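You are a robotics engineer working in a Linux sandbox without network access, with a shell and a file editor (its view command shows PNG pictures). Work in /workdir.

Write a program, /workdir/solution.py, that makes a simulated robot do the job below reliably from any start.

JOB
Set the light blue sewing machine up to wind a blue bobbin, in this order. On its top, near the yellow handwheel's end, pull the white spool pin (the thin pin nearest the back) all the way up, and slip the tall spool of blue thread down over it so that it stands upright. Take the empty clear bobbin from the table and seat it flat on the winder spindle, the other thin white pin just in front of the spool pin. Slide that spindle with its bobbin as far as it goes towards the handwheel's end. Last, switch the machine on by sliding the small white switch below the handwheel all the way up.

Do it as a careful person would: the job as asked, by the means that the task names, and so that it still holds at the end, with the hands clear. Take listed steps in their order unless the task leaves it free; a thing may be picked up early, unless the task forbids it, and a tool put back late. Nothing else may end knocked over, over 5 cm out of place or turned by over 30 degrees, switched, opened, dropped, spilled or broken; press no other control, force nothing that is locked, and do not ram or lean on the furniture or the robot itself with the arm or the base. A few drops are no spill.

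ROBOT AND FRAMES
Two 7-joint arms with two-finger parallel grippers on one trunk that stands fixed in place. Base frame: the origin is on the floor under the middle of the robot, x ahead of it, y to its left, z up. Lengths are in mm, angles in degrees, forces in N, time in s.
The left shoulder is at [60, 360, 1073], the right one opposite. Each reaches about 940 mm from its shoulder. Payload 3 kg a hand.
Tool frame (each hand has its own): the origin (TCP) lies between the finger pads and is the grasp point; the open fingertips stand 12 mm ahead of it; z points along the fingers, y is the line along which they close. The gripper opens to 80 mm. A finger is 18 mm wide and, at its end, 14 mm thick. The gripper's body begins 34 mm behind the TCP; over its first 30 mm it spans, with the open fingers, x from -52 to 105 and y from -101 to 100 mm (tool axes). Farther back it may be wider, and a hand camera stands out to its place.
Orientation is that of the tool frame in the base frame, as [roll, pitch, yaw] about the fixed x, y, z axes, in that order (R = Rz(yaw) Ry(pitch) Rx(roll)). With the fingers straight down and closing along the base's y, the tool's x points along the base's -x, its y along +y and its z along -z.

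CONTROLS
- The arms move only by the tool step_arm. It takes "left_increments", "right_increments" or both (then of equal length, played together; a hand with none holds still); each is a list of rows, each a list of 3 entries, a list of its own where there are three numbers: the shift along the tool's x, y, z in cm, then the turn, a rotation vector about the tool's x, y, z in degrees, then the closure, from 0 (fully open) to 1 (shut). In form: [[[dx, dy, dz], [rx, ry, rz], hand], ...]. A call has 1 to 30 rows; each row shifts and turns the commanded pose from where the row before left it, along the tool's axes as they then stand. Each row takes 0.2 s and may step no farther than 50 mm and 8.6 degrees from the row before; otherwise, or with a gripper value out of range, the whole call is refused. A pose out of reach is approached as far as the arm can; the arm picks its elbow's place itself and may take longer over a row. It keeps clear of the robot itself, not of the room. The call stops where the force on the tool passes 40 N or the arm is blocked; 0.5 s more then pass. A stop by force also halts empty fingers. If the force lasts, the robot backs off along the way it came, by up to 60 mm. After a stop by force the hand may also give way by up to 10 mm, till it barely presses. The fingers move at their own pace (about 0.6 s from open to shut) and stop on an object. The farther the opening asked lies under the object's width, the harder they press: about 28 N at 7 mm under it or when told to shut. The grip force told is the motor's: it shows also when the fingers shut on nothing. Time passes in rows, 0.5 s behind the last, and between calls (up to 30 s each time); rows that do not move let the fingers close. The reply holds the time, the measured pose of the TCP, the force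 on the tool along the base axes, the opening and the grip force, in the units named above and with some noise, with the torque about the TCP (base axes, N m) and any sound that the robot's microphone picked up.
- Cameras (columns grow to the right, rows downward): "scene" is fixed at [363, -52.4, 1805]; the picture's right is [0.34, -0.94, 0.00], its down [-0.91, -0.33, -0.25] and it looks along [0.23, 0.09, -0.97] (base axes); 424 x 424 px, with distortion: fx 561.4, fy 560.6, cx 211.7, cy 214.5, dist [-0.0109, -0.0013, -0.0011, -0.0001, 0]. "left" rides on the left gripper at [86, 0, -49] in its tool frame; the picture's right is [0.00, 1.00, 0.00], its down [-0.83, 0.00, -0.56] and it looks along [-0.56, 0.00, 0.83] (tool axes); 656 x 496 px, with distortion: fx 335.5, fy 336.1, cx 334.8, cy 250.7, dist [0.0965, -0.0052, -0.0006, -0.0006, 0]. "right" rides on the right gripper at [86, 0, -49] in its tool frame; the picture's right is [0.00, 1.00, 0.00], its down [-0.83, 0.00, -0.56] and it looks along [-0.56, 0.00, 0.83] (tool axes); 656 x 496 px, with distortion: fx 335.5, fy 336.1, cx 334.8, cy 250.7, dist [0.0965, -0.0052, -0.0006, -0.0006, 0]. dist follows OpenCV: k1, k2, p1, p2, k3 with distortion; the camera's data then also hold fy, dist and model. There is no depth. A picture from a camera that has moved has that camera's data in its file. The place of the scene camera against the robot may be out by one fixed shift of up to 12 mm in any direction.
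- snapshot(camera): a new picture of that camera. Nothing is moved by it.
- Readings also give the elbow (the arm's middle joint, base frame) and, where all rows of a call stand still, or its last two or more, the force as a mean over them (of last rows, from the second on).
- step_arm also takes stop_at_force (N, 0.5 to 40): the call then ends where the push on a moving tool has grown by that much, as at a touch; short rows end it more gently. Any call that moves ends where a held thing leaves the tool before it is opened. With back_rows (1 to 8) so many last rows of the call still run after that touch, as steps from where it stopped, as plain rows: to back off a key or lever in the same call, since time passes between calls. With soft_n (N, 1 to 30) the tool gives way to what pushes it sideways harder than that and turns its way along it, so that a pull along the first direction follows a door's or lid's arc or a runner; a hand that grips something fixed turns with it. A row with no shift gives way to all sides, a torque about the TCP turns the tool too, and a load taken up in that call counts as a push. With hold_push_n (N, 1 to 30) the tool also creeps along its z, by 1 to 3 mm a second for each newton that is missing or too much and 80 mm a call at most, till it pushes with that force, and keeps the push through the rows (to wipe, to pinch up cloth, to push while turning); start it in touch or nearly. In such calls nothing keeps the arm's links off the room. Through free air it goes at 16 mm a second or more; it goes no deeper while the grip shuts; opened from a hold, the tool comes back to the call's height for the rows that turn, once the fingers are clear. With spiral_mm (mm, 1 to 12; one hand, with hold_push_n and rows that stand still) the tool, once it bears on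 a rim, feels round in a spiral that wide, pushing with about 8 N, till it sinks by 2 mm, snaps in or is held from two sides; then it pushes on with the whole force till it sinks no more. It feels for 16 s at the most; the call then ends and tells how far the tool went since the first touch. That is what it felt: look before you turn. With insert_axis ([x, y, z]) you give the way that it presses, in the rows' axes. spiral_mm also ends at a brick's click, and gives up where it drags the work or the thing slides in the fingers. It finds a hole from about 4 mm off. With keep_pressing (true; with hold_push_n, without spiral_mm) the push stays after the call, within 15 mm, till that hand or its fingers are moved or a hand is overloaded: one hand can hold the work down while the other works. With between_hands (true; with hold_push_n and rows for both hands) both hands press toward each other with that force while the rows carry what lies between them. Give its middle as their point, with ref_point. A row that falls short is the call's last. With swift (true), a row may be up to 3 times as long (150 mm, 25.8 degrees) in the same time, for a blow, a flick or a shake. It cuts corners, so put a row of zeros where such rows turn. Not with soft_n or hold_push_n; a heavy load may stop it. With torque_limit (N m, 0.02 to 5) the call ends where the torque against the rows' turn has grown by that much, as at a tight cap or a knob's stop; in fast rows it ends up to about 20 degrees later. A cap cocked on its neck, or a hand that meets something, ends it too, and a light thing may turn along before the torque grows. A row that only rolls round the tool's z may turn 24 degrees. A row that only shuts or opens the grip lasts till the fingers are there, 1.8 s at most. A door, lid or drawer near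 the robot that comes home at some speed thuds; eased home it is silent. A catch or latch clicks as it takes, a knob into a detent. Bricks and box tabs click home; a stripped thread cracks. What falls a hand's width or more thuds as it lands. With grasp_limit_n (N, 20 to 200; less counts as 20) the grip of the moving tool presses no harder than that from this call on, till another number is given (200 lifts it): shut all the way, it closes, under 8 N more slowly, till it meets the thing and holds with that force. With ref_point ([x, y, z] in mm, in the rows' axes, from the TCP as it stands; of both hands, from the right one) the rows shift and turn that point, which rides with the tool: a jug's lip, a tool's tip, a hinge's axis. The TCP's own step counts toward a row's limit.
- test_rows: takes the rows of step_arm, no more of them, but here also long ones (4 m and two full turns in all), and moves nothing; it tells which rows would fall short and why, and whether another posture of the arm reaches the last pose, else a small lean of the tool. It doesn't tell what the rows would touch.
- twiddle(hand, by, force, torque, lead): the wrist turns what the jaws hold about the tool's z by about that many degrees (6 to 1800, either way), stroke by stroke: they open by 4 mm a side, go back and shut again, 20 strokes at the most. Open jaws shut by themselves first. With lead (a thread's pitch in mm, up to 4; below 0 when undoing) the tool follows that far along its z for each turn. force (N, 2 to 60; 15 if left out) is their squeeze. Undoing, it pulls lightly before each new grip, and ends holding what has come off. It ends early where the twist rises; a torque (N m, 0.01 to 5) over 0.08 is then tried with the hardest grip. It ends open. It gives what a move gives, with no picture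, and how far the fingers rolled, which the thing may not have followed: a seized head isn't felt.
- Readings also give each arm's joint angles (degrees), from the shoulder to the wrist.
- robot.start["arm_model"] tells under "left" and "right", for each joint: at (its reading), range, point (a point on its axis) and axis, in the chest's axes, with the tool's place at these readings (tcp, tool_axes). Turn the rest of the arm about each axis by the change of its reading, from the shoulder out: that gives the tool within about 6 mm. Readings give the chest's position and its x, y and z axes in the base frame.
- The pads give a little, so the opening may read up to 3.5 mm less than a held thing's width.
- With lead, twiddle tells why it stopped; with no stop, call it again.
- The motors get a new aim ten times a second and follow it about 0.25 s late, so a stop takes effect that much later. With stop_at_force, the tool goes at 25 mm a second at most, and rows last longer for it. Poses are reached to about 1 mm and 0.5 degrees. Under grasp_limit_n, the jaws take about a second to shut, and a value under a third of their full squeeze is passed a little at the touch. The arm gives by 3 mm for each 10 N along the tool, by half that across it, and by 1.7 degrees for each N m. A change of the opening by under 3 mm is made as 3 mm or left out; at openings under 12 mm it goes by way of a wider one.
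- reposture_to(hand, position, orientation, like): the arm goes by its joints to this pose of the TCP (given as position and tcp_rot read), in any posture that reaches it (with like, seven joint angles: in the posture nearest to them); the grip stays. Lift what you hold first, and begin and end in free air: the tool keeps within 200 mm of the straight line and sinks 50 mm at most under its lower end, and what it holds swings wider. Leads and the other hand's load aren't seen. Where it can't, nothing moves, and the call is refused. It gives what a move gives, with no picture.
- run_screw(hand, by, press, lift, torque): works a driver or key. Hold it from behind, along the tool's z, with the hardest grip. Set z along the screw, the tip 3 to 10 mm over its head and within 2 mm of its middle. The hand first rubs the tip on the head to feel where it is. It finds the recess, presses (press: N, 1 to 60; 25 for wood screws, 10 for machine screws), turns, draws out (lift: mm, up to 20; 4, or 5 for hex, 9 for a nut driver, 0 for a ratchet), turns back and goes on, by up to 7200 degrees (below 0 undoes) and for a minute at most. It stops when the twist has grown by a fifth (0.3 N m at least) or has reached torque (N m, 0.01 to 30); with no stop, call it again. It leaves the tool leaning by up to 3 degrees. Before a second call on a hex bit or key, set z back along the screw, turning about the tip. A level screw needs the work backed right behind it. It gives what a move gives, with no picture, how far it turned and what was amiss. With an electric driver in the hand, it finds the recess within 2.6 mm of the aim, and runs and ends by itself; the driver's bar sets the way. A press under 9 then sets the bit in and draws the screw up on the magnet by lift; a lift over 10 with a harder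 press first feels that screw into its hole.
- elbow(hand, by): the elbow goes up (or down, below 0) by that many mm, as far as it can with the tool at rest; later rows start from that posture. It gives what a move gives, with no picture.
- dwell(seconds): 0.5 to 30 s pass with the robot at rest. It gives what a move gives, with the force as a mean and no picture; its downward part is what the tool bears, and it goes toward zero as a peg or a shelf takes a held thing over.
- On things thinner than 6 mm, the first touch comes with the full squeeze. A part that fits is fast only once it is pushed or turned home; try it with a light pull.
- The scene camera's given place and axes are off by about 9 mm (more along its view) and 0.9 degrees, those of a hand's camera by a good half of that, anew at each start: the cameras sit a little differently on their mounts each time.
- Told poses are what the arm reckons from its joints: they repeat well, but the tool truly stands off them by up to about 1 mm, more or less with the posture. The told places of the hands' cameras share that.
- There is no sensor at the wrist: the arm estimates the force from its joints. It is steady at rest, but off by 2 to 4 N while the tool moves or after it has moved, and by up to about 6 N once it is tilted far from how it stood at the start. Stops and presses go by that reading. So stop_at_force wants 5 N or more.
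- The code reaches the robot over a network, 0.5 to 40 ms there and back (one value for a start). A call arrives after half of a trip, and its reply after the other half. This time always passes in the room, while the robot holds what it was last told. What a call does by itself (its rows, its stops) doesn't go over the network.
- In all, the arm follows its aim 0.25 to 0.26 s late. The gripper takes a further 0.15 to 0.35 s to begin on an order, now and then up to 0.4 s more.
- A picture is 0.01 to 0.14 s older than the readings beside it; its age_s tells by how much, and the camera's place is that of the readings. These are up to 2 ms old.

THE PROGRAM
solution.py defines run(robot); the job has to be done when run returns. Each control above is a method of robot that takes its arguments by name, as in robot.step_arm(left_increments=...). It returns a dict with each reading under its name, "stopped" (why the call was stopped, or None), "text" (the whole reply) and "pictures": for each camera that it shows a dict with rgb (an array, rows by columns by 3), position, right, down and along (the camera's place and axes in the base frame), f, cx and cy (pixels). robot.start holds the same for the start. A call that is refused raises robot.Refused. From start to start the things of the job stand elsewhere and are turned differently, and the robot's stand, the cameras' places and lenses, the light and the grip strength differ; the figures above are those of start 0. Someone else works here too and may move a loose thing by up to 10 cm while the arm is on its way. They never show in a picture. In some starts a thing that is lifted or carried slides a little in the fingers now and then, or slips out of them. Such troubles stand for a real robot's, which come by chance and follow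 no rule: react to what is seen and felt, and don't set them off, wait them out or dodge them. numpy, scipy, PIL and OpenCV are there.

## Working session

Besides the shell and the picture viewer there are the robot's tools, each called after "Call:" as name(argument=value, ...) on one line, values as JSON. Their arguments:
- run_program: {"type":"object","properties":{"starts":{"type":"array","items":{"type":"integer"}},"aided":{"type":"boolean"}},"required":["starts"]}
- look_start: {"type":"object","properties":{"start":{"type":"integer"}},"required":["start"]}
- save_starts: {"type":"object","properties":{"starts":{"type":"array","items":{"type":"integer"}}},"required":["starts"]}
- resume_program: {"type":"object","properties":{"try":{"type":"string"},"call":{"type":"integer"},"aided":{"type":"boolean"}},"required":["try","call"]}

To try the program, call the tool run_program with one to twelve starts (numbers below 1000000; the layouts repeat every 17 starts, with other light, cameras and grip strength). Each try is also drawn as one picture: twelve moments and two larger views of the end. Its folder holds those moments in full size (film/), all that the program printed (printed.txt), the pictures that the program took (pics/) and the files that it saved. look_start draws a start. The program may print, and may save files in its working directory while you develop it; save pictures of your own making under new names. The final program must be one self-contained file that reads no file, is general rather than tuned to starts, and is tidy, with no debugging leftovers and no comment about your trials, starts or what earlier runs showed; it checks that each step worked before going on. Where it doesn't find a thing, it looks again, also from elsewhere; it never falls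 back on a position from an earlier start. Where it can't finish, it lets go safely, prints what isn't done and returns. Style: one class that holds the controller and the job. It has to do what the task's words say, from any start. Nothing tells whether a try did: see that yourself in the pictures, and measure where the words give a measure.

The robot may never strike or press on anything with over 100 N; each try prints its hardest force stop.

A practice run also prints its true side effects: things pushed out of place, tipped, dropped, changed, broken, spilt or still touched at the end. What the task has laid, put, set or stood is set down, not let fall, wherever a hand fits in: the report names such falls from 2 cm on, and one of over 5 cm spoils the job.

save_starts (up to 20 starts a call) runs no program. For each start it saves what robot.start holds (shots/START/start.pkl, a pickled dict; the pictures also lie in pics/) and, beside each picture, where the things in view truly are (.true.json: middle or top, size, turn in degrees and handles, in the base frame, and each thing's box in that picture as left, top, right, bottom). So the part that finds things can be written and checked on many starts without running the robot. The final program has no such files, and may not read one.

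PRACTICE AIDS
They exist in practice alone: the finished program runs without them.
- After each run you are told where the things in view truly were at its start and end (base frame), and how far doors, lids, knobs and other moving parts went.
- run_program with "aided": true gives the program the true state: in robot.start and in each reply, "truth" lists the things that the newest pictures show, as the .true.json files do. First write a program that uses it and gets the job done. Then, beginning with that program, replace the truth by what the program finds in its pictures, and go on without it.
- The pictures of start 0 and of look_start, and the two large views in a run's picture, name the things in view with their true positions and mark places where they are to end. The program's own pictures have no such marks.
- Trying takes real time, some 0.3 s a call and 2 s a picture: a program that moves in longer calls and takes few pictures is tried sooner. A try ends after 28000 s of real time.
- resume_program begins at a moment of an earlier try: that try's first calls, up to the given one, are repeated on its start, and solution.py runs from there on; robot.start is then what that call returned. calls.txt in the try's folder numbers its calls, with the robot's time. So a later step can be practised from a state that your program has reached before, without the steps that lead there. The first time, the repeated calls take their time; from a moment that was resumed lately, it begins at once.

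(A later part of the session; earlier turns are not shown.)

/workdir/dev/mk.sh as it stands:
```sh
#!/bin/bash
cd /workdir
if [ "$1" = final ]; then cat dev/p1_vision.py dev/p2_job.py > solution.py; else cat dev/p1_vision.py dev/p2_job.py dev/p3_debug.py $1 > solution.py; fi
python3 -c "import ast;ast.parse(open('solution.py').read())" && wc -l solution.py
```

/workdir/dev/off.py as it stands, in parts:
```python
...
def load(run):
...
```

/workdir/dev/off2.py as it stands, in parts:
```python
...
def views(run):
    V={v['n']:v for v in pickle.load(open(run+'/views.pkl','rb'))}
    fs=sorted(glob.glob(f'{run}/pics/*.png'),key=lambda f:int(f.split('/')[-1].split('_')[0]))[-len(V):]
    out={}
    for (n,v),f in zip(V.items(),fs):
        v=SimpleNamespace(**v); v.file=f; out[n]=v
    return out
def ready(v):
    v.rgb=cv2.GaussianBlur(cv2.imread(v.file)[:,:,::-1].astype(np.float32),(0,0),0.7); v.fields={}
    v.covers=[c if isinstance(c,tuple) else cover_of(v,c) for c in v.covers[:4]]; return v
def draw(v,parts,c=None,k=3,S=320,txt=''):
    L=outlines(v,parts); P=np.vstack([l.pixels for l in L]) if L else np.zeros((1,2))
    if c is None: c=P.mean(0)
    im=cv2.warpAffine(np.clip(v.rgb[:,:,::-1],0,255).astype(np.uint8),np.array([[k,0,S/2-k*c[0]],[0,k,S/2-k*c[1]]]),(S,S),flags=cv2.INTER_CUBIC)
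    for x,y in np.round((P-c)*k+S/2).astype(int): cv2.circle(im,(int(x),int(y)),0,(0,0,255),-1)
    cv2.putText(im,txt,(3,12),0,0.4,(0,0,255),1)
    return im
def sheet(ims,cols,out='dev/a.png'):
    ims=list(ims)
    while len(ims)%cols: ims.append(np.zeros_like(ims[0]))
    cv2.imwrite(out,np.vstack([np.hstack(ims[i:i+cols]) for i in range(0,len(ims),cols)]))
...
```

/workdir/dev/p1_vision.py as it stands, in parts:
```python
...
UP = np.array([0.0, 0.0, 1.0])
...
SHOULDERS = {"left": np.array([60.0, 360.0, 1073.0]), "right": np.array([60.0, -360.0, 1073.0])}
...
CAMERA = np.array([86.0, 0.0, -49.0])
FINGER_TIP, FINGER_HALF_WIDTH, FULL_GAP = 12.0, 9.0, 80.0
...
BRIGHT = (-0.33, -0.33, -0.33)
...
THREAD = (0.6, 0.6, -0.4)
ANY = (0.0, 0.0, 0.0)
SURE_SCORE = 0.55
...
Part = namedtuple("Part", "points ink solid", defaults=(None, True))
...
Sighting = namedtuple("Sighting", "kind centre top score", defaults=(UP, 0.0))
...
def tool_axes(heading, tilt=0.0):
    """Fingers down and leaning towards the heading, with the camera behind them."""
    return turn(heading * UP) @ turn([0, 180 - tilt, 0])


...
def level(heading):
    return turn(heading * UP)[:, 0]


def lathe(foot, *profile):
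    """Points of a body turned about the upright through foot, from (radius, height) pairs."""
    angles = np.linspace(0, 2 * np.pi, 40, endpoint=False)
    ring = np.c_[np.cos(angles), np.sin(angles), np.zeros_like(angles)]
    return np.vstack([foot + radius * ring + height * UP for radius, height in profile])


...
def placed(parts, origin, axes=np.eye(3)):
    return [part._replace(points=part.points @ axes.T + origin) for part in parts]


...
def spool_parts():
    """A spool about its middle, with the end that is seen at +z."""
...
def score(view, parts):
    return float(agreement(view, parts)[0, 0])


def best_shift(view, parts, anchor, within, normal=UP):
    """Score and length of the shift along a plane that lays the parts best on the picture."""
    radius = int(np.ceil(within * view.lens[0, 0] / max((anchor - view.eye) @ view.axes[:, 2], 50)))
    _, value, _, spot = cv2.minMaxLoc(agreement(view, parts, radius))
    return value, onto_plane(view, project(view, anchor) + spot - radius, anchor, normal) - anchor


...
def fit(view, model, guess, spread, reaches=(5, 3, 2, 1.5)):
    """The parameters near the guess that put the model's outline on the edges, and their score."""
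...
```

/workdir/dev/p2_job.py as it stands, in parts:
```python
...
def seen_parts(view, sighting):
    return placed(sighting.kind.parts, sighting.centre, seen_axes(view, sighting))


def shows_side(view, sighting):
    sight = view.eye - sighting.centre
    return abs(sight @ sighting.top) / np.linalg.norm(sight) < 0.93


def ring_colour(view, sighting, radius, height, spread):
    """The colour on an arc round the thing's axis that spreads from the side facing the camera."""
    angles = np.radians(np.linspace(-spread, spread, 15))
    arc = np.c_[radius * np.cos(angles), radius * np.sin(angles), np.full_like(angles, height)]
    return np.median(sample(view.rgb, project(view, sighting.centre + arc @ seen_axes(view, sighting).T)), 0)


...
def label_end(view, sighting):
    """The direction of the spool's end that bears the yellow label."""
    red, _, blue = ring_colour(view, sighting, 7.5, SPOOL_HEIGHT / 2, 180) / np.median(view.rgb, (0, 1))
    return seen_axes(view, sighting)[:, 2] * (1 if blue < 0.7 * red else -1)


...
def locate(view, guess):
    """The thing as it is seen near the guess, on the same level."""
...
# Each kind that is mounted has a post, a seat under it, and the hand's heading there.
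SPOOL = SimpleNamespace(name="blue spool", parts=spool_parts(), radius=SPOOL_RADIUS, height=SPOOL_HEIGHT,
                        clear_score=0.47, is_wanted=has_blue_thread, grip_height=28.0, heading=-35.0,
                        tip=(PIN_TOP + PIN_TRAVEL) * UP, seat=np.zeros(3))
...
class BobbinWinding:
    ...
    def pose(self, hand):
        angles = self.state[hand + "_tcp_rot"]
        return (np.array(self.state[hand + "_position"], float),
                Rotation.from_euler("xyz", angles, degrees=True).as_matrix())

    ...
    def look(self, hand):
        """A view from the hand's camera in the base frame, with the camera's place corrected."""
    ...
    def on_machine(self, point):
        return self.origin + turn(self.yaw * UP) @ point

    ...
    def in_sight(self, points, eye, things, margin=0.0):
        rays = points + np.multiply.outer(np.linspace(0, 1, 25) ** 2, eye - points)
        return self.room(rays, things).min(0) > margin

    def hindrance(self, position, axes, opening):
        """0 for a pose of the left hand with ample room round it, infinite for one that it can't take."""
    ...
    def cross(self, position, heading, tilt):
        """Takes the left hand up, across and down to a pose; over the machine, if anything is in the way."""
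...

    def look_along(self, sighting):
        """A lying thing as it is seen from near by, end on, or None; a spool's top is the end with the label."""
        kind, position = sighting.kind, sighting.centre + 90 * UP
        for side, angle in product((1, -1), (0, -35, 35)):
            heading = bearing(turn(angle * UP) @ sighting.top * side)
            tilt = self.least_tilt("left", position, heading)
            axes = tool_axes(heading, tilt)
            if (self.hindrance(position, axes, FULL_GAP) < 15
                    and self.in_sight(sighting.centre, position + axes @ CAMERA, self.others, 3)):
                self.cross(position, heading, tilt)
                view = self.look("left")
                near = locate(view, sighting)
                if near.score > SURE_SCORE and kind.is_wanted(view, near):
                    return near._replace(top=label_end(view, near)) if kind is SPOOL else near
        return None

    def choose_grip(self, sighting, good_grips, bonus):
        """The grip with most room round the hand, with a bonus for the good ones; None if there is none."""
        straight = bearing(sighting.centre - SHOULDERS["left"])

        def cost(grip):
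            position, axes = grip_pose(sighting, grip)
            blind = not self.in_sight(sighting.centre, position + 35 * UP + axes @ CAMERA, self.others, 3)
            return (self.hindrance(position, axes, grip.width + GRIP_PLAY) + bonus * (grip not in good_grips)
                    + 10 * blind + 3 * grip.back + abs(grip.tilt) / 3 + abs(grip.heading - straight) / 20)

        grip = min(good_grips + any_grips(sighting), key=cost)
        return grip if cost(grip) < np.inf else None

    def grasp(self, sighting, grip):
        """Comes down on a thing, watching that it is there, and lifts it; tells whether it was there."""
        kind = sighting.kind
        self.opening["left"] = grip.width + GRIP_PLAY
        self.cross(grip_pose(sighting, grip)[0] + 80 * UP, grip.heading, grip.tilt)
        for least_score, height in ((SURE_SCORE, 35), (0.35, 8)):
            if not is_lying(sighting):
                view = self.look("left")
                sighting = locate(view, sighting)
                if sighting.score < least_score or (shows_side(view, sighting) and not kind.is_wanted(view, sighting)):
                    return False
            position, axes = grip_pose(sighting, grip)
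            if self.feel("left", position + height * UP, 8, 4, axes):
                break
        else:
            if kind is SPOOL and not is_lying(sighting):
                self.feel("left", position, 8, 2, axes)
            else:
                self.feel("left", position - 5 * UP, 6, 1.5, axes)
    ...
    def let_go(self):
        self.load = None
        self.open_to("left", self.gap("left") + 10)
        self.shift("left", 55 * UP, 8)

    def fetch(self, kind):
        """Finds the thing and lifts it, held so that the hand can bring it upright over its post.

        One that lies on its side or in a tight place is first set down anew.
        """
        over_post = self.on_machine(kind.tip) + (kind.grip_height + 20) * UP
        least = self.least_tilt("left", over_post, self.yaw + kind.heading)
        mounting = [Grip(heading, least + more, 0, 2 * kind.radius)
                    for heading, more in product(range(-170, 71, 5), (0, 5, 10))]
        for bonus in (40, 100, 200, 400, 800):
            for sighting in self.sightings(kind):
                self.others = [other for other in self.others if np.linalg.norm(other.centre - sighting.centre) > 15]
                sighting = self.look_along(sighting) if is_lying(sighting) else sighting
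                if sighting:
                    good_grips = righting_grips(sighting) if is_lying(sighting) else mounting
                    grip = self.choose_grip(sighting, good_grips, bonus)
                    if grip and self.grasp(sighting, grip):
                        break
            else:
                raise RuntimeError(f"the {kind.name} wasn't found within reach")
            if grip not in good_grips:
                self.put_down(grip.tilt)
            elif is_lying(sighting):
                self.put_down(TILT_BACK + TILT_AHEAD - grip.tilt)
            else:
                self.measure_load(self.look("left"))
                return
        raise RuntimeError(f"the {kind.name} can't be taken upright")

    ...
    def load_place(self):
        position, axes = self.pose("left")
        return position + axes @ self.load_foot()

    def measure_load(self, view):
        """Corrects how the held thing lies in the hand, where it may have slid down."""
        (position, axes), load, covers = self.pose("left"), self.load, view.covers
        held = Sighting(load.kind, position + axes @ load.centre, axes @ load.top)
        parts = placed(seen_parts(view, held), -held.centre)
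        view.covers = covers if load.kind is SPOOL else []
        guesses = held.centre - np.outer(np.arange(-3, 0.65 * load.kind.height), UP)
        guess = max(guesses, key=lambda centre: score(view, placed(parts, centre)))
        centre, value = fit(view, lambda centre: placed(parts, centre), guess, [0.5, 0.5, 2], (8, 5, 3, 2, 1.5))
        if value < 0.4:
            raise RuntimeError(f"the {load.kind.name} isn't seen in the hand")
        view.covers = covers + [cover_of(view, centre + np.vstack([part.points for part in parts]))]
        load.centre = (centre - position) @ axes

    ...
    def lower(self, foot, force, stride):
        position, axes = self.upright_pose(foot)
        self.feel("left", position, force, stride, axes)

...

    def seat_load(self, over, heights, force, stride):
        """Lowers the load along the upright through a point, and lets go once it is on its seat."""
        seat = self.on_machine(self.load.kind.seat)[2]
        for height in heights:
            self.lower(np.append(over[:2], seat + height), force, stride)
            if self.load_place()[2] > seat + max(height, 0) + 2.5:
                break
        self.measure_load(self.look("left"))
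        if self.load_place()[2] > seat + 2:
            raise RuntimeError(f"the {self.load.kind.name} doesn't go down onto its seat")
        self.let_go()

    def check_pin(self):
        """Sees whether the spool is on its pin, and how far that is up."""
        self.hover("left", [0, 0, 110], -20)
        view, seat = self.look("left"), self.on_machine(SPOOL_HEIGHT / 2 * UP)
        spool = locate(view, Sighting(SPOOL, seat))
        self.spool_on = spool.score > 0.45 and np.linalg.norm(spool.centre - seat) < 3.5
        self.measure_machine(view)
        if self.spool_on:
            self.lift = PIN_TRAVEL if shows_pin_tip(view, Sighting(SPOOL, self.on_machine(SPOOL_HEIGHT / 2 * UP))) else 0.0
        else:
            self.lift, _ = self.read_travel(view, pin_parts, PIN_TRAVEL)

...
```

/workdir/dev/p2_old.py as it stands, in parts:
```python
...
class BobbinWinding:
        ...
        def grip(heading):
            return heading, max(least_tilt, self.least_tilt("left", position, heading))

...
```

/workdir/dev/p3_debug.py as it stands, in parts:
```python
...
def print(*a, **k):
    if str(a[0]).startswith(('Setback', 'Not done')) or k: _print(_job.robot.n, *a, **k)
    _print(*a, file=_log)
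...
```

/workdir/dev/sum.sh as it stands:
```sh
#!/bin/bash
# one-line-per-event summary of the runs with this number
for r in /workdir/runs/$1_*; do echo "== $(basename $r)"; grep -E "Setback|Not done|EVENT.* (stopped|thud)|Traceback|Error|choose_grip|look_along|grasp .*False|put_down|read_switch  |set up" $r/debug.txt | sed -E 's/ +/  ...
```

```bash
cd /workdir && cat > dev/t3.py <<'EOF'
exec(open('dev/off2.py').read())
V=views('runs/015_start13'); ims=[]
for n in (49,53,56):
    v=ready(V[n]); s=locate(v,Sighting(SPOOL,np.array([628.2,69.4,772])))
    c=ring_colour(v,s,12,-10,50); m=np.median(v.rgb,(0,1)); print(n,s.score,c,m,c/m)
    ims.append(draw(v,seen_parts(v,s),np.array([328,248]),k=0.7,S=460))
sheet(ims,3)
EOF
python3 dev/t3.py;  grep -E "read_table|look_along|choose_grip|grasp|put_down|Setback" runs/015_start13/debug.txt | sed -E 's/others .*//; s/ +/ /g; s/read_table view[0-9]+//; s/blue spool //; s/ 7[45][0-9]\.[0-9]*//' | grep -v "\-> \[\]" | cut -c1-130 | sed -n '/^36[0-9]/,$p' | head -24
```

```text
49 0.8309623003005981 [28.22 37.98 67.37] [151.11 149.88 138.04] [0.19 0.25 0.49]
53 0.7314316034317017 [40.26 52.68 88.04] [149.38 144.53 127.69] [0.27 0.36 0.69]
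56 0.5680034756660461 [113.85 105.09  83.42] [117.75 113.14 108.19] [0.97 0.93 0.77]
360 566.9 grasp b(627,69,772 0.83) Grip(h-170 t20 b0 w26) -> True 
Setback: the slipped out
374 594.6  [668.3 73.1] -> [b(659,-67,763 L24 0.70)] 
374 594.6 look_along b(659,-67,763 L24 0.70) -> None 
377 605.3  [668.68 3.1] -> [b(656,-68,763 L24 0.64)] 
377 605.3 look_along b(656,-68,763 L24 0.64) -> None 
382 620.2  [ 509.64 -177.74] -> [b(657,-68,764 L24 0.74)] 
382 620.2 look_along b(657,-68,764 L24 0.74) -> None 
385 631.8  [508.68 2.25] -> [b(657,-66,764 L24 0.73)] 
385 631.8 look_along b(657,-66,764 L24 0.73) -> None 
403 707.9  [347.72 181.4] -> [b(470,398,773 0.48)] 
403 707.9 choose_grip b(470,398,773 0.48) [grips] 40 -> Grip(h5 t20 b0 w26) 
407 722.5 grasp b(470,398,773 0.48) Grip(h5 t20 b0 w26) -> False 
425 785.8  [668.3 73.1] -> [b(661,-67,764 L25 0.77)] 
425 785.8 look_along b(661,-67,764 L25 0.77) -> None 
428 797.5  [668.68 3.1] -> [b(661,-68,763 L25 0.75)] 
428 797.5 look_along b(661,-68,763 L25 0.75) -> None 
431 810.0  [508.68 2.25] -> [b(660,-68,763 L25 0.77)] 
431 810.0 look_along b(660,-68,763 L25 0.77) -> None 
437 837.2  [667.72 183.1] -> [b(662,-66,763 L25 0.79) b(678,-27,764 L61 0.41)] 
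437 837.2 look_along b(662,-66,763 L25 0.79) -> None 
455 916.2  [346.77 361.4] -> [b(435,463,764 L13 0.46) b(434,464,764 L31 0.45)] 
473 953.6 look_along b(435,463,764 L13 0.46) -> None 
487 976.5 look_along b(434,464,764 L31 0.45) -> None 
```

View /workdir/dev/a.png

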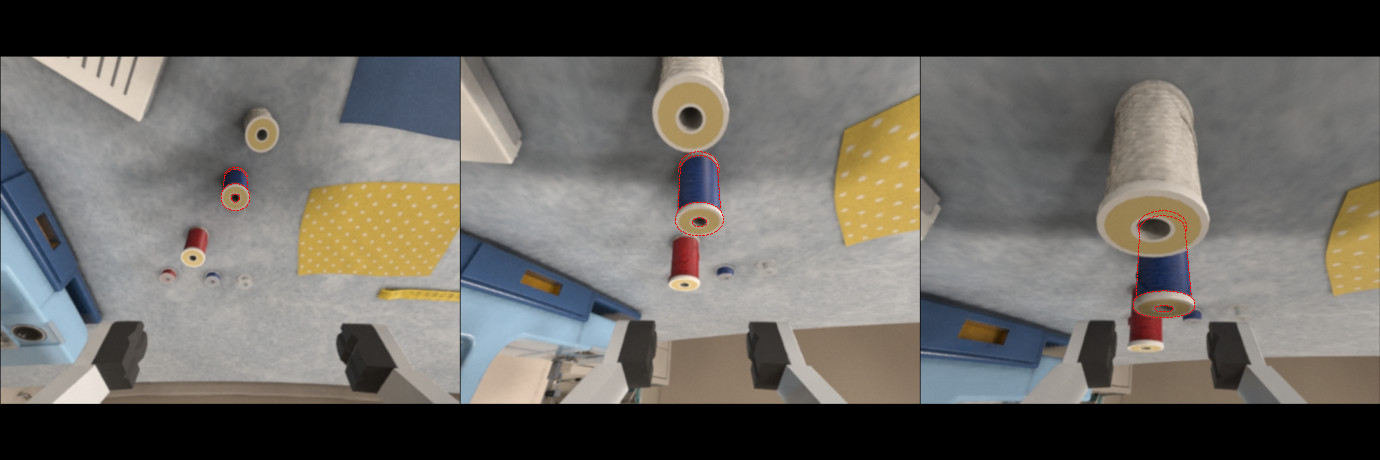

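```bash
cd /workdir && cat > dev/t8.py <<'EOF'
exec(open('dev/off2.py').read())
import re,sys
base=spool_parts()
def var(top,bot): return [base[0],base[1]._replace(ink=top),base[2],base[3]._replace(ink=bot)]
M={'any':var(ANY,ANY),'topB':var(BRIGHT,ANY),'both':var(BRIGHT,BRIGHT)}
for run in sorted(glob.glob('runs/015_*')+glob.glob('runs/013_*')):
    V=views(run); ns=[int(m) for m in re.findall(r'fit measure_load pic (\d+)',open(run+'/debug.txt').read())]
    ns=[n for n in ns if V[n].state['left_finger_gap']>22.5][:5]
    print(run,ns)
    for name,parts in M.items():
        SPOOL.parts=parts; out=''
        for n in ns:
            v=ready(V[n]); P=np.array(v.state['left_position']); R=Rotation.from_euler('xyz',v.state['left_tcp_rot'],degrees=True).as_matrix()
            held=Sighting(SPOOL,P+R@[1.2,0,0]-5.5*UP); ps=placed(seen_parts(v,held),-held.centre)
            tries=[(*best_shift(v,placed(ps,c),c,1.2),c) for c in held.centre-np.outer(np.arange(-4,28),UP)]
            _,sh,c=max(tries,key=lambda t:t[0])
            c,val=fit(v,lambda c:placed(ps,c),c+sh,[.5,.5,1],(4,3,2,1.5))
            out+=' (%.1f %.1f %.1f %.2f)'%(*((c-P)@R),val)
        print('  %5s'%name,out)
EOF
python3 dev/t8.py
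```

```text
runs/013_start0 [62, 66, 69, 77]
    any  (0.4 -0.1 6.5 0.71) (0.4 -0.2 6.7 0.77) (0.4 -0.2 6.9 0.75) (0.7 -0.1 6.8 0.66)
   topB  (0.5 -0.1 6.5 0.66) (0.4 -0.2 6.7 0.74) (0.4 -0.2 6.9 0.73) (0.8 -0.2 6.7 0.61)
   both  (0.6 -0.1 6.4 0.62) (0.3 -0.2 6.7 0.70) (0.5 -0.2 6.9 0.66) (0.7 -0.2 6.8 0.57)
runs/013_start15 [79, 83, 86, 94, 139]
    any  (0.6 -0.8 5.7 0.73) (0.9 -0.2 6.1 0.60) (0.8 0.1 6.2 0.60) (0.6 0.1 6.5 0.47) (0.9 0.0 6.0 0.61)
   topB  (0.1 -0.8 3.1 0.49) (3.7 -0.6 2.7 0.33) (3.7 -0.3 2.6 0.34) (1.9 0.1 13.7 0.32) (2.6 0.1 2.7 0.33)
   both  (3.9 -0.2 1.0 0.36) (3.7 -0.6 2.7 0.32) (3.6 -0.3 2.6 0.33) (1.9 0.0 3.5 0.27) (2.7 0.2 2.7 0.29)
runs/013_start7 [62, 66, 69, 72, 80]
    any  (2.2 0.1 6.2 0.75) (1.8 -0.0 6.6 0.71) (1.2 0.1 6.9 0.69) (1.0 0.2 7.0 0.68) (0.8 0.4 5.7 0.48)
   topB  (2.2 0.1 6.2 0.74) (1.8 -0.0 6.6 0.70) (1.2 0.1 6.9 0.69) (1.0 0.2 7.0 0.67) (0.8 0.4 5.7 0.48)
   both  (2.2 0.1 6.2 0.67) (1.9 -0.0 6.6 0.69) (1.2 0.1 6.9 0.69) (1.0 0.2 7.0 0.69) (0.7 0.4 5.8 0.45)
runs/015_start10 [61, 65, 68, 76]
    any  (2.2 0.5 6.0 0.68) (2.4 0.5 5.5 0.64) (2.5 0.7 6.0 0.57) (0.5 0.8 7.1 0.56)
   topB  (0.1 0.3 9.1 0.47) (0.3 0.6 8.5 0.56) (0.2 0.5 9.1 0.47) (0.5 0.7 9.0 0.39)
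   both  (0.2 0.4 9.0 0.43) (0.3 0.6 8.5 0.52) (0.3 0.5 9.1 0.45) (4.0 0.6 3.1 0.31)
runs/015_start13 [362]
    any  (-0.2 0.3 8.6 0.55)
   topB  (-0.2 0.3 8.6 0.54)
   both  (7.5 1.1 0.9 0.58)
runs/015_start14 [73, 77, 80, 83, 91]
    any  (1.5 0.4 4.3 0.57) (1.1 0.2 5.1 0.60) (0.8 0.2 2.2 0.57) (0.7 0.3 2.2 0.59) (0.5 -0.1 2.5 0.45)
   topB  (1.5 0.4 4.3 0.52) (1.2 0.1 5.0 0.52) (1.7 0.0 4.8 0.52) (1.6 0.3 4.8 0.56) (1.4 -0.1 5.0 0.41)
   both  (1.5 0.4 4.3 0.46) (1.9 -0.2 4.7 0.45) (2.0 0.0 4.6 0.52) (2.0 0.2 4.5 0.52) (1.4 -0.1 5.0 0.38)
runs/015_start15 [63, 67, 70, 78]
    any  (1.6 0.0 6.0 0.70) (1.5 0.3 6.4 0.68) (1.2 0.3 6.1 0.64) (1.1 0.2 6.3 0.54)
   topB  (-0.6 -0.2 9.2 0.48) (2.1 0.4 5.9 0.43) (4.1 0.3 2.3 0.40) (3.0 0.3 14.2 0.36)
   both  (-0.5 -0.2 9.2 0.44) (4.4 0.2 2.3 0.39) (-0.6 0.1 9.1 0.43) (2.6 0.3 3.1 0.32)
runs/015_start16 [62, 66, 69, 77]
    any  (0.5 0.7 4.7 0.76) (0.5 0.5 4.7 0.75) (0.5 0.5 4.7 0.75) (0.1 0.5 5.0 0.65)
   topB  (0.5 0.7 4.7 0.76) (0.5 0.5 4.7 0.74) (0.5 0.5 4.7 0.75) (0.2 0.5 4.9 0.65)
   both  (0.7 0.7 4.6 0.68) (0.6 0.5 4.6 0.71) (0.6 0.5 4.7 0.72) (0.2 0.5 4.9 0.63)
runs/015_start28 [73, 77, 80, 88]
    any  (2.3 -0.0 5.9 0.68) (2.4 0.2 6.3 0.68) (5.0 -0.0 1.7 0.57) (2.0 0.1 6.3 0.55)
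   topB  (0.2 -0.0 5.0 0.35) (4.4 0.4 3.8 0.56) (0.6 0.4 8.9 0.49) (0.3 0.4 9.2 0.39)
   both  (4.1 0.2 3.6 0.42) (4.4 0.5 3.8 0.50) (0.6 0.5 8.9 0.48) (2.8 0.2 4.5 0.40)
runs/015_start4 [72, 76, 79, 87]
    any  (1.3 -0.3 5.3 0.53) (2.0 -0.3 5.2 0.60) (1.3 -0.2 5.2 0.56) (2.5 0.3 4.9 0.35)
   topB  (1.3 -0.3 5.3 0.51) (2.0 -0.3 5.2 0.55) (1.6 -0.2 5.1 0.51) (2.3 0.2 5.0 0.29)
   both  (1.3 -0.3 5.3 0.47) (2.1 -0.3 5.2 0.50) (1.8 -0.3 5.0 0.49) (2.3 0.1 5.0 0.28)
runs/015_start7 [61, 65, 68, 76]
    any  (5.4 0.4 23.5 0.67) (5.4 0.3 23.7 0.65) (5.7 0.3 23.5 0.65) (4.7 -0.1 23.8 0.69)
   topB  (6.7 0.6 21.7 0.54) (6.9 0.4 21.4 0.65) (7.1 0.5 21.3 0.63) (6.5 0.1 22.0 0.54)
   both  (6.8 0.6 21.6 0.50) (6.9 0.4 21.5 0.64) (7.1 0.5 21.3 0.63) (6.7 0.1 20.3 0.51)
```

```bash
cd /workdir && python3 - <<'EOF'
p=open('dev/t8.py').read()
a=p.index("M={"); b=p.index("for run in")
p=p[:a]+'''end,neck=22,19.4
NT=tuple(-x for x in THREAD)
def ring(n): return [base[0],base[1]._replace(solid=False),Part(lathe(0,(12.95,end)))]+[Part(lathe(0,(12.95,neck)),NT,k==n-1) for k in range(n)]+base[2:]
M={'any':base,'ring':ring(1),'ring2':[p for p in ring(1)[:4]]+[base[2]._replace(solid=False),base[2],base[3]]}
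'''+p[b:]
p=p.replace("best_shift(v,placed(ps,c),c,1.2)","best_shift(v,placed(ps,c),c,0.6)").replace("[:5]","[:5]")
open('dev/t8.py','w').write(p)
EOF
python3 dev/t8.py
```

```text
runs/013_start0 [62, 66, 69, 77]
    any  (0.4 -0.1 6.5 0.71) (0.4 -0.2 6.7 0.77) (0.4 -0.2 6.9 0.75) (0.7 -0.1 6.8 0.66)
   ring  (0.4 -0.2 6.5 0.72) (0.4 -0.2 6.7 0.78) (0.4 -0.2 6.9 0.76) (0.7 -0.1 6.8 0.68)
  ring2  (1.0 -0.1 6.3 0.71) (0.6 -0.2 6.6 0.75) (0.9 -0.2 6.7 0.74) (1.1 -0.2 6.6 0.67)
runs/013_start15 [79, 83, 86, 94, 139]
    any  (0.6 -0.8 5.7 0.73) (1.0 -0.2 6.1 0.59) (1.0 0.1 6.1 0.59) (1.1 0.1 6.2 0.46) (1.2 0.0 5.8 0.60)
   ring  (0.6 -0.8 5.7 0.68) (1.2 -0.2 5.9 0.58) (1.2 0.1 5.9 0.59) (1.2 0.1 6.2 0.50) (1.2 0.0 5.8 0.60)
  ring2  (0.7 -0.8 5.7 0.65) (1.3 -0.2 5.9 0.57) (1.3 0.1 5.9 0.57) (1.2 0.1 6.2 0.49) (1.7 -0.0 5.6 0.58)
runs/013_start7 [62, 66, 69, 72, 80]
    any  (2.2 0.1 6.2 0.75) (1.8 -0.0 6.6 0.71) (1.2 0.1 6.9 0.69) (1.0 0.2 7.0 0.68) (1.3 0.4 6.8 0.54)
   ring  (2.2 0.1 6.2 0.77) (1.8 0.0 6.6 0.73) (1.2 0.1 6.9 0.72) (1.0 0.2 7.0 0.71) (1.1 0.4 7.0 0.61)
  ring2  (2.5 0.1 6.1 0.74) (2.2 0.0 6.5 0.71) (1.5 0.1 6.7 0.69) (1.2 0.2 6.9 0.70) (1.2 0.4 7.0 0.59)
runs/015_start10 [61, 65, 68, 76]
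    any  (2.2 0.5 6.0 0.68) (2.4 0.5 5.5 0.64) (2.5 0.7 6.0 0.57) (1.8 0.7 6.4 0.54)
   ring  (2.3 0.5 5.9 0.66) (2.5 0.5 5.4 0.63) (2.5 0.7 5.9 0.56) (1.3 0.8 6.7 0.57)
  ring2  (2.6 0.5 5.8 0.66) (2.7 0.5 5.3 0.65) (2.8 0.8 5.8 0.59) (1.9 0.8 6.3 0.58)
runs/015_start13 [362]
    any  (0.5 0.3 7.8 0.55)
   ring  (0.5 0.3 7.8 0.53)
  ring2  (0.6 0.3 7.7 0.56)
runs/015_start14 [73, 77, 80, 83, 91]
    any  (1.5 0.4 4.3 0.57) (1.1 0.2 5.1 0.60) (0.8 0.2 2.2 0.57) (0.7 0.3 2.2 0.59) (0.5 -0.1 2.5 0.45)
   ring  (1.4 0.4 4.3 0.61) (1.2 0.2 5.0 0.59) (1.6 0.3 4.8 0.60) (1.5 0.4 4.8 0.58) (1.6 -0.1 4.9 0.45)
  ring2  (1.6 0.4 4.3 0.57) (1.3 0.2 5.0 0.59) (1.8 0.3 4.7 0.60) (1.7 0.3 4.7 0.58) (-0.3 -0.0 5.8 0.43)
runs/015_start15 [63, 67, 70, 78]
    any  (1.6 0.0 6.0 0.70) (1.5 0.3 6.4 0.68) (1.3 0.3 6.1 0.64) (1.7 0.2 5.9 0.57)
   ring  (1.6 0.0 6.0 0.69) (1.5 0.3 6.3 0.65) (1.3 0.3 6.1 0.65) (1.7 0.2 5.9 0.60)
  ring2  (2.0 0.1 5.7 0.72) (2.1 0.3 6.0 0.67) (1.6 0.3 5.9 0.66) (1.9 0.3 5.8 0.62)
runs/015_start16 [62, 66, 69, 77]
    any  (0.5 0.7 4.7 0.76) (0.5 0.5 4.7 0.75) (0.5 0.5 4.7 0.75) (0.1 0.5 5.0 0.65)
   ring  (0.5 0.7 4.7 0.78) (0.5 0.5 4.7 0.78) (0.5 0.4 4.7 0.78) (0.3 0.5 4.9 0.69)
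  ring2  (1.2 0.7 4.4 0.76) (1.0 0.5 4.5 0.76) (1.0 0.5 4.5 0.76) (-0.1 0.5 5.0 0.68)
runs/015_start28 [73, 77, 80, 88]
    any  (2.3 -0.0 5.9 0.68) (2.6 0.2 6.2 0.68) (2.2 0.3 3.0 0.56) (2.0 0.1 6.3 0.55)
   ring  (2.3 -0.1 5.9 0.67) (2.6 0.2 6.2 0.69) (2.8 0.4 5.7 0.62) (2.1 0.1 6.2 0.56)
  ring2  (2.8 -0.1 5.7 0.65) (2.9 0.2 6.1 0.71) (3.1 0.4 5.6 0.63) (1.2 0.1 6.7 0.54)
runs/015_start4 [72, 76, 79, 87]
    any  (1.3 -0.3 5.3 0.53) (2.0 -0.3 5.2 0.60) (1.3 -0.2 5.2 0.56) (2.5 0.3 4.9 0.35)
   ring  (1.3 -0.2 5.3 0.59) (1.9 -0.3 5.3 0.61) (1.3 -0.2 5.2 0.58) (2.9 0.4 4.7 0.40)
  ring2  (1.5 -0.3 5.2 0.55) (2.3 -0.3 5.1 0.60) (1.5 -0.3 5.2 0.56) (2.3 0.2 5.0 0.37)
runs/015_start7 [61, 65, 68, 76]
    any  (5.4 0.4 23.5 0.67) (5.4 0.3 23.7 0.65) (5.7 0.3 23.5 0.65) (4.7 -0.1 23.8 0.69)
   ring  (6.2 0.5 22.0 0.70) (6.5 0.4 21.7 0.67) (6.7 0.4 21.7 0.65) (4.8 -0.1 23.1 0.61)
  ring2  (6.3 0.5 22.0 0.74) (6.6 0.4 21.7 0.72) (6.8 0.5 21.6 0.71) (4.7 -0.1 23.2 0.65)
```

```bash
cd /workdir && sed -n '/^ 59 /,/^ 77 /p' runs/015_start7/debug.txt | grep -E "foot|measure_load view|open_to" | sed -E 's/ +/ /g' | cut -c1-150; cat > dev/t9.py <<'EOF'
exec(open('dev/off2.py').read())
base=spool_parts(); NT=tuple(-x for x in THREAD)
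SPOOL.parts=[base[0],base[1]._replace(solid=False),Part(lathe(0,(12.95,22))),Part(lathe(0,(12.95,19.4)),NT)]+base[2:]
V=views('runs/015_start7'); ims=[]
for n in (65,76):
  for c in ([5.4,.3,23.6],[6.5,.4,21.7]):
    v=ready(V[n]); P=np.array(v.state['left_position']); R=Rotation.from_euler('xyz',v.state['left_tcp_rot'],degrees=True).as_matrix()
    s=Sighting(SPOOL,P+R@c); ims.append(draw(v,seen_parts(v,s),np.array([335,345]),k=1.5,S=360,txt='%d %s %.2f'%(n,c,score(v,seen_parts(v,s)))))
sheet(ims,4)
EOF
python3 dev/t9.py
```

```text
 61 75.4 measure_load view61 -> None centre [ 5.86 0.45 22.34] top [-0.19 -0. -0.98] 
 65 82.1 measure_load view65 -> None centre [ 5.43 0.26 23.67] top [-0.19 -0. -0.98] 
 foot blue spool [-0.05 -0.04 50.57]
 68 85.3 measure_load view68 -> None centre [ 5.6 0.32 23.62] top [-0.19 -0. -0.98] 
 foot blue spool [-0.47 0.08 45.55]
 foot blue spool [-0.42 -0. 37.66]
 foot blue spool [-0.73 0.7 26.35]
 foot blue spool [ 0.26 -0.22 13.95]
 foot blue spool [-0.52 0.71 3.36]
 foot blue spool [-0.36 0.55 0.15]
 76 97.7 measure_load view76 -> None centre [ 4.25 -0.08 23.93] top [-0.19 -0. -0.98] 
 77 99.0 open_to left 33.60 -> None | at [651.4, -167.3, 1031.9] F [3.0, 0.9, 2.1] gap 33.7 
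```

View /workdir/dev/a.png

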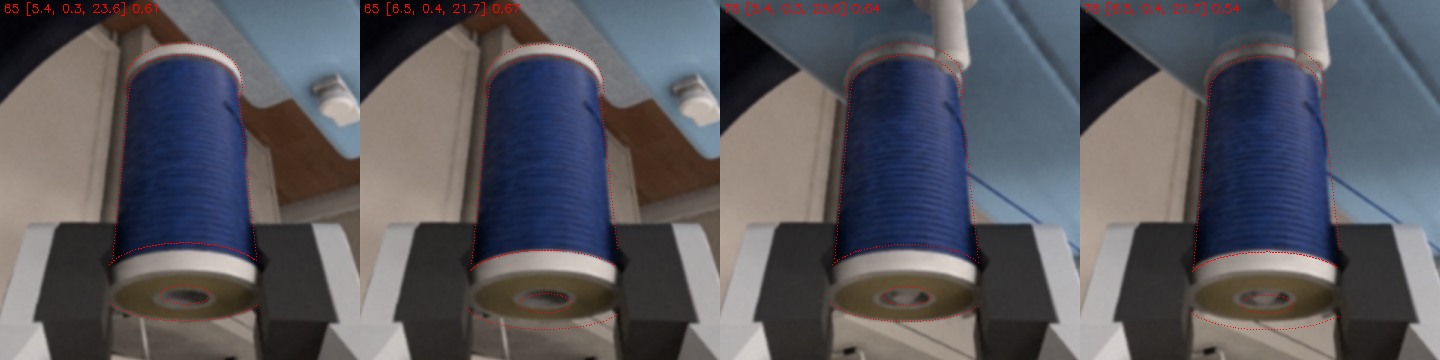

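```bash
cd /workdir && python3 - <<'EOF'
p=open('dev/p2_job.py').read()
def rep(a,b):
    global p
    assert p.count(a)==1,(p.count(a),a)
    p=p.replace(a,b)
def between(a,b,new):
    global p
    i=p.index(a); j=p.index(b,i); p=p[:i]+new+p[j:]

between("        guesses = held.centre - np.outer","        if value < 0.4:\n            raise RuntimeError(f\"the {load.kind.name} isn't seen in the hand",'''        tries = [(*best_shift(view, placed(parts, centre), centre, 1), centre)
                 for centre in held.centre - np.outer(np.arange(-1, 0.65 * load.kind.height), UP)]
        _, shift, guess = max(tries, key=lambda item: item[0])
        centre, value = fit(view, lambda centre: placed(parts, centre), guess + shift, [0.5, 0.5, 1], (4, 3, 2, 1.5))
''')
rep('''        if value < 0.4:
            raise RuntimeError(f"the {load.kind.name} isn't seen in the hand")''','''        if value < 0.33:
            raise RuntimeError(f"the {load.kind.name} isn't seen in the hand")''')
between("    def seat_load(self","    def check_pin(",'''    def seat_load(self, over, heights, force, stride):
        """Lowers the load along the upright through a point, and lets go once it is on its seat."""
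        kind = self.load.kind
        seat, play = self.on_machine(kind.seat)[2], 1 + kind.height / 11
        for height in heights:
            self.lower(np.append(over[:2], seat + height), force, stride)
            if self.load_place()[2] > seat + max(height, 0) + play:
                self.measure_load(self.look("left"))
                break
        if self.load_place()[2] > seat + play:
            raise RuntimeError(f"the {kind.name} doesn't go down onto its seat")
        self.let_go()

''')
between("    def look_along(self, sighting):","    def choose_grip(",'''    def is_hidden(self, sighting, position, axes):
        """Whether anything stands between a thing and the camera of the left hand in this pose."""
        points = sighting.centre + np.outer([-0.4, 0.4], sighting.kind.height * sighting.top)
        return not self.in_sight(points, position + axes @ CAMERA, self.others, 3).all()

    def look_closely(self, sighting):
        """A lying thing as it is seen from near by, or None; a spool's top is the end with the label."""
        def cost(pose, end):
            height, heading, tilt = pose
            position, axes = sighting.centre + height * UP, tool_axes(heading, tilt)
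            return (self.hindrance(position, axes, FULL_GAP) + 100 * self.is_hidden(sighting, position, axes)
                    + 30 * level(heading) @ end + (height + tilt) / 10)

        kind, poses = sighting.kind, list(product((90, 130), range(-170, 71, 15), (0, 15, 30)))
        for end in (sighting.top, -sighting.top) * np.sign(sighting.top @ (SHOULDERS["left"] - sighting.centre)):
            height, heading, tilt = pose = min(poses, key=lambda pose: cost(pose, end))
            if cost(pose, end) < np.inf:
                self.cross(sighting.centre + height * UP, heading, tilt)
                view = self.look("left")
                near = locate(view, sighting)
                if near.score > SURE_SCORE and kind.is_wanted(view, near):
                    return near._replace(top=label_end(view, near)) if kind is SPOOL else near
        return None

''')
rep("self.look_along(sighting)","self.look_closely(sighting)")
rep('''            blind = not self.in_sight(sighting.centre, position + 35 * UP + axes @ CAMERA, self.others, 3)
''','')
rep('''                    + 10 * blind + 3 * grip.back + abs(grip.tilt) / 3 + abs(grip.heading - straight) / 20)''',
'''                    + 15 * self.is_hidden(sighting, position + 35 * UP, axes)
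                    + 3 * grip.back + abs(grip.tilt) / 3 + abs(grip.heading - straight) / 20)''')
rep('''                if sighting.score < least_score or (shows_side(view, sighting) and not kind.is_wanted(view, sighting)):
''','''                if sighting.score < least_score or (height > 10 and not kind.is_wanted(view, sighting)):
''')
open('dev/p2_job.py','w').write(p)
p=open('dev/p3_debug.py').read()
rep("look_along","look_closely")
open('dev/p3_debug.py','w').write(p)
EOF
sed -i 's/look_along/look_closely/' dev/sum.sh; dev/mk.sh
```

```text
1325 solution.py
```

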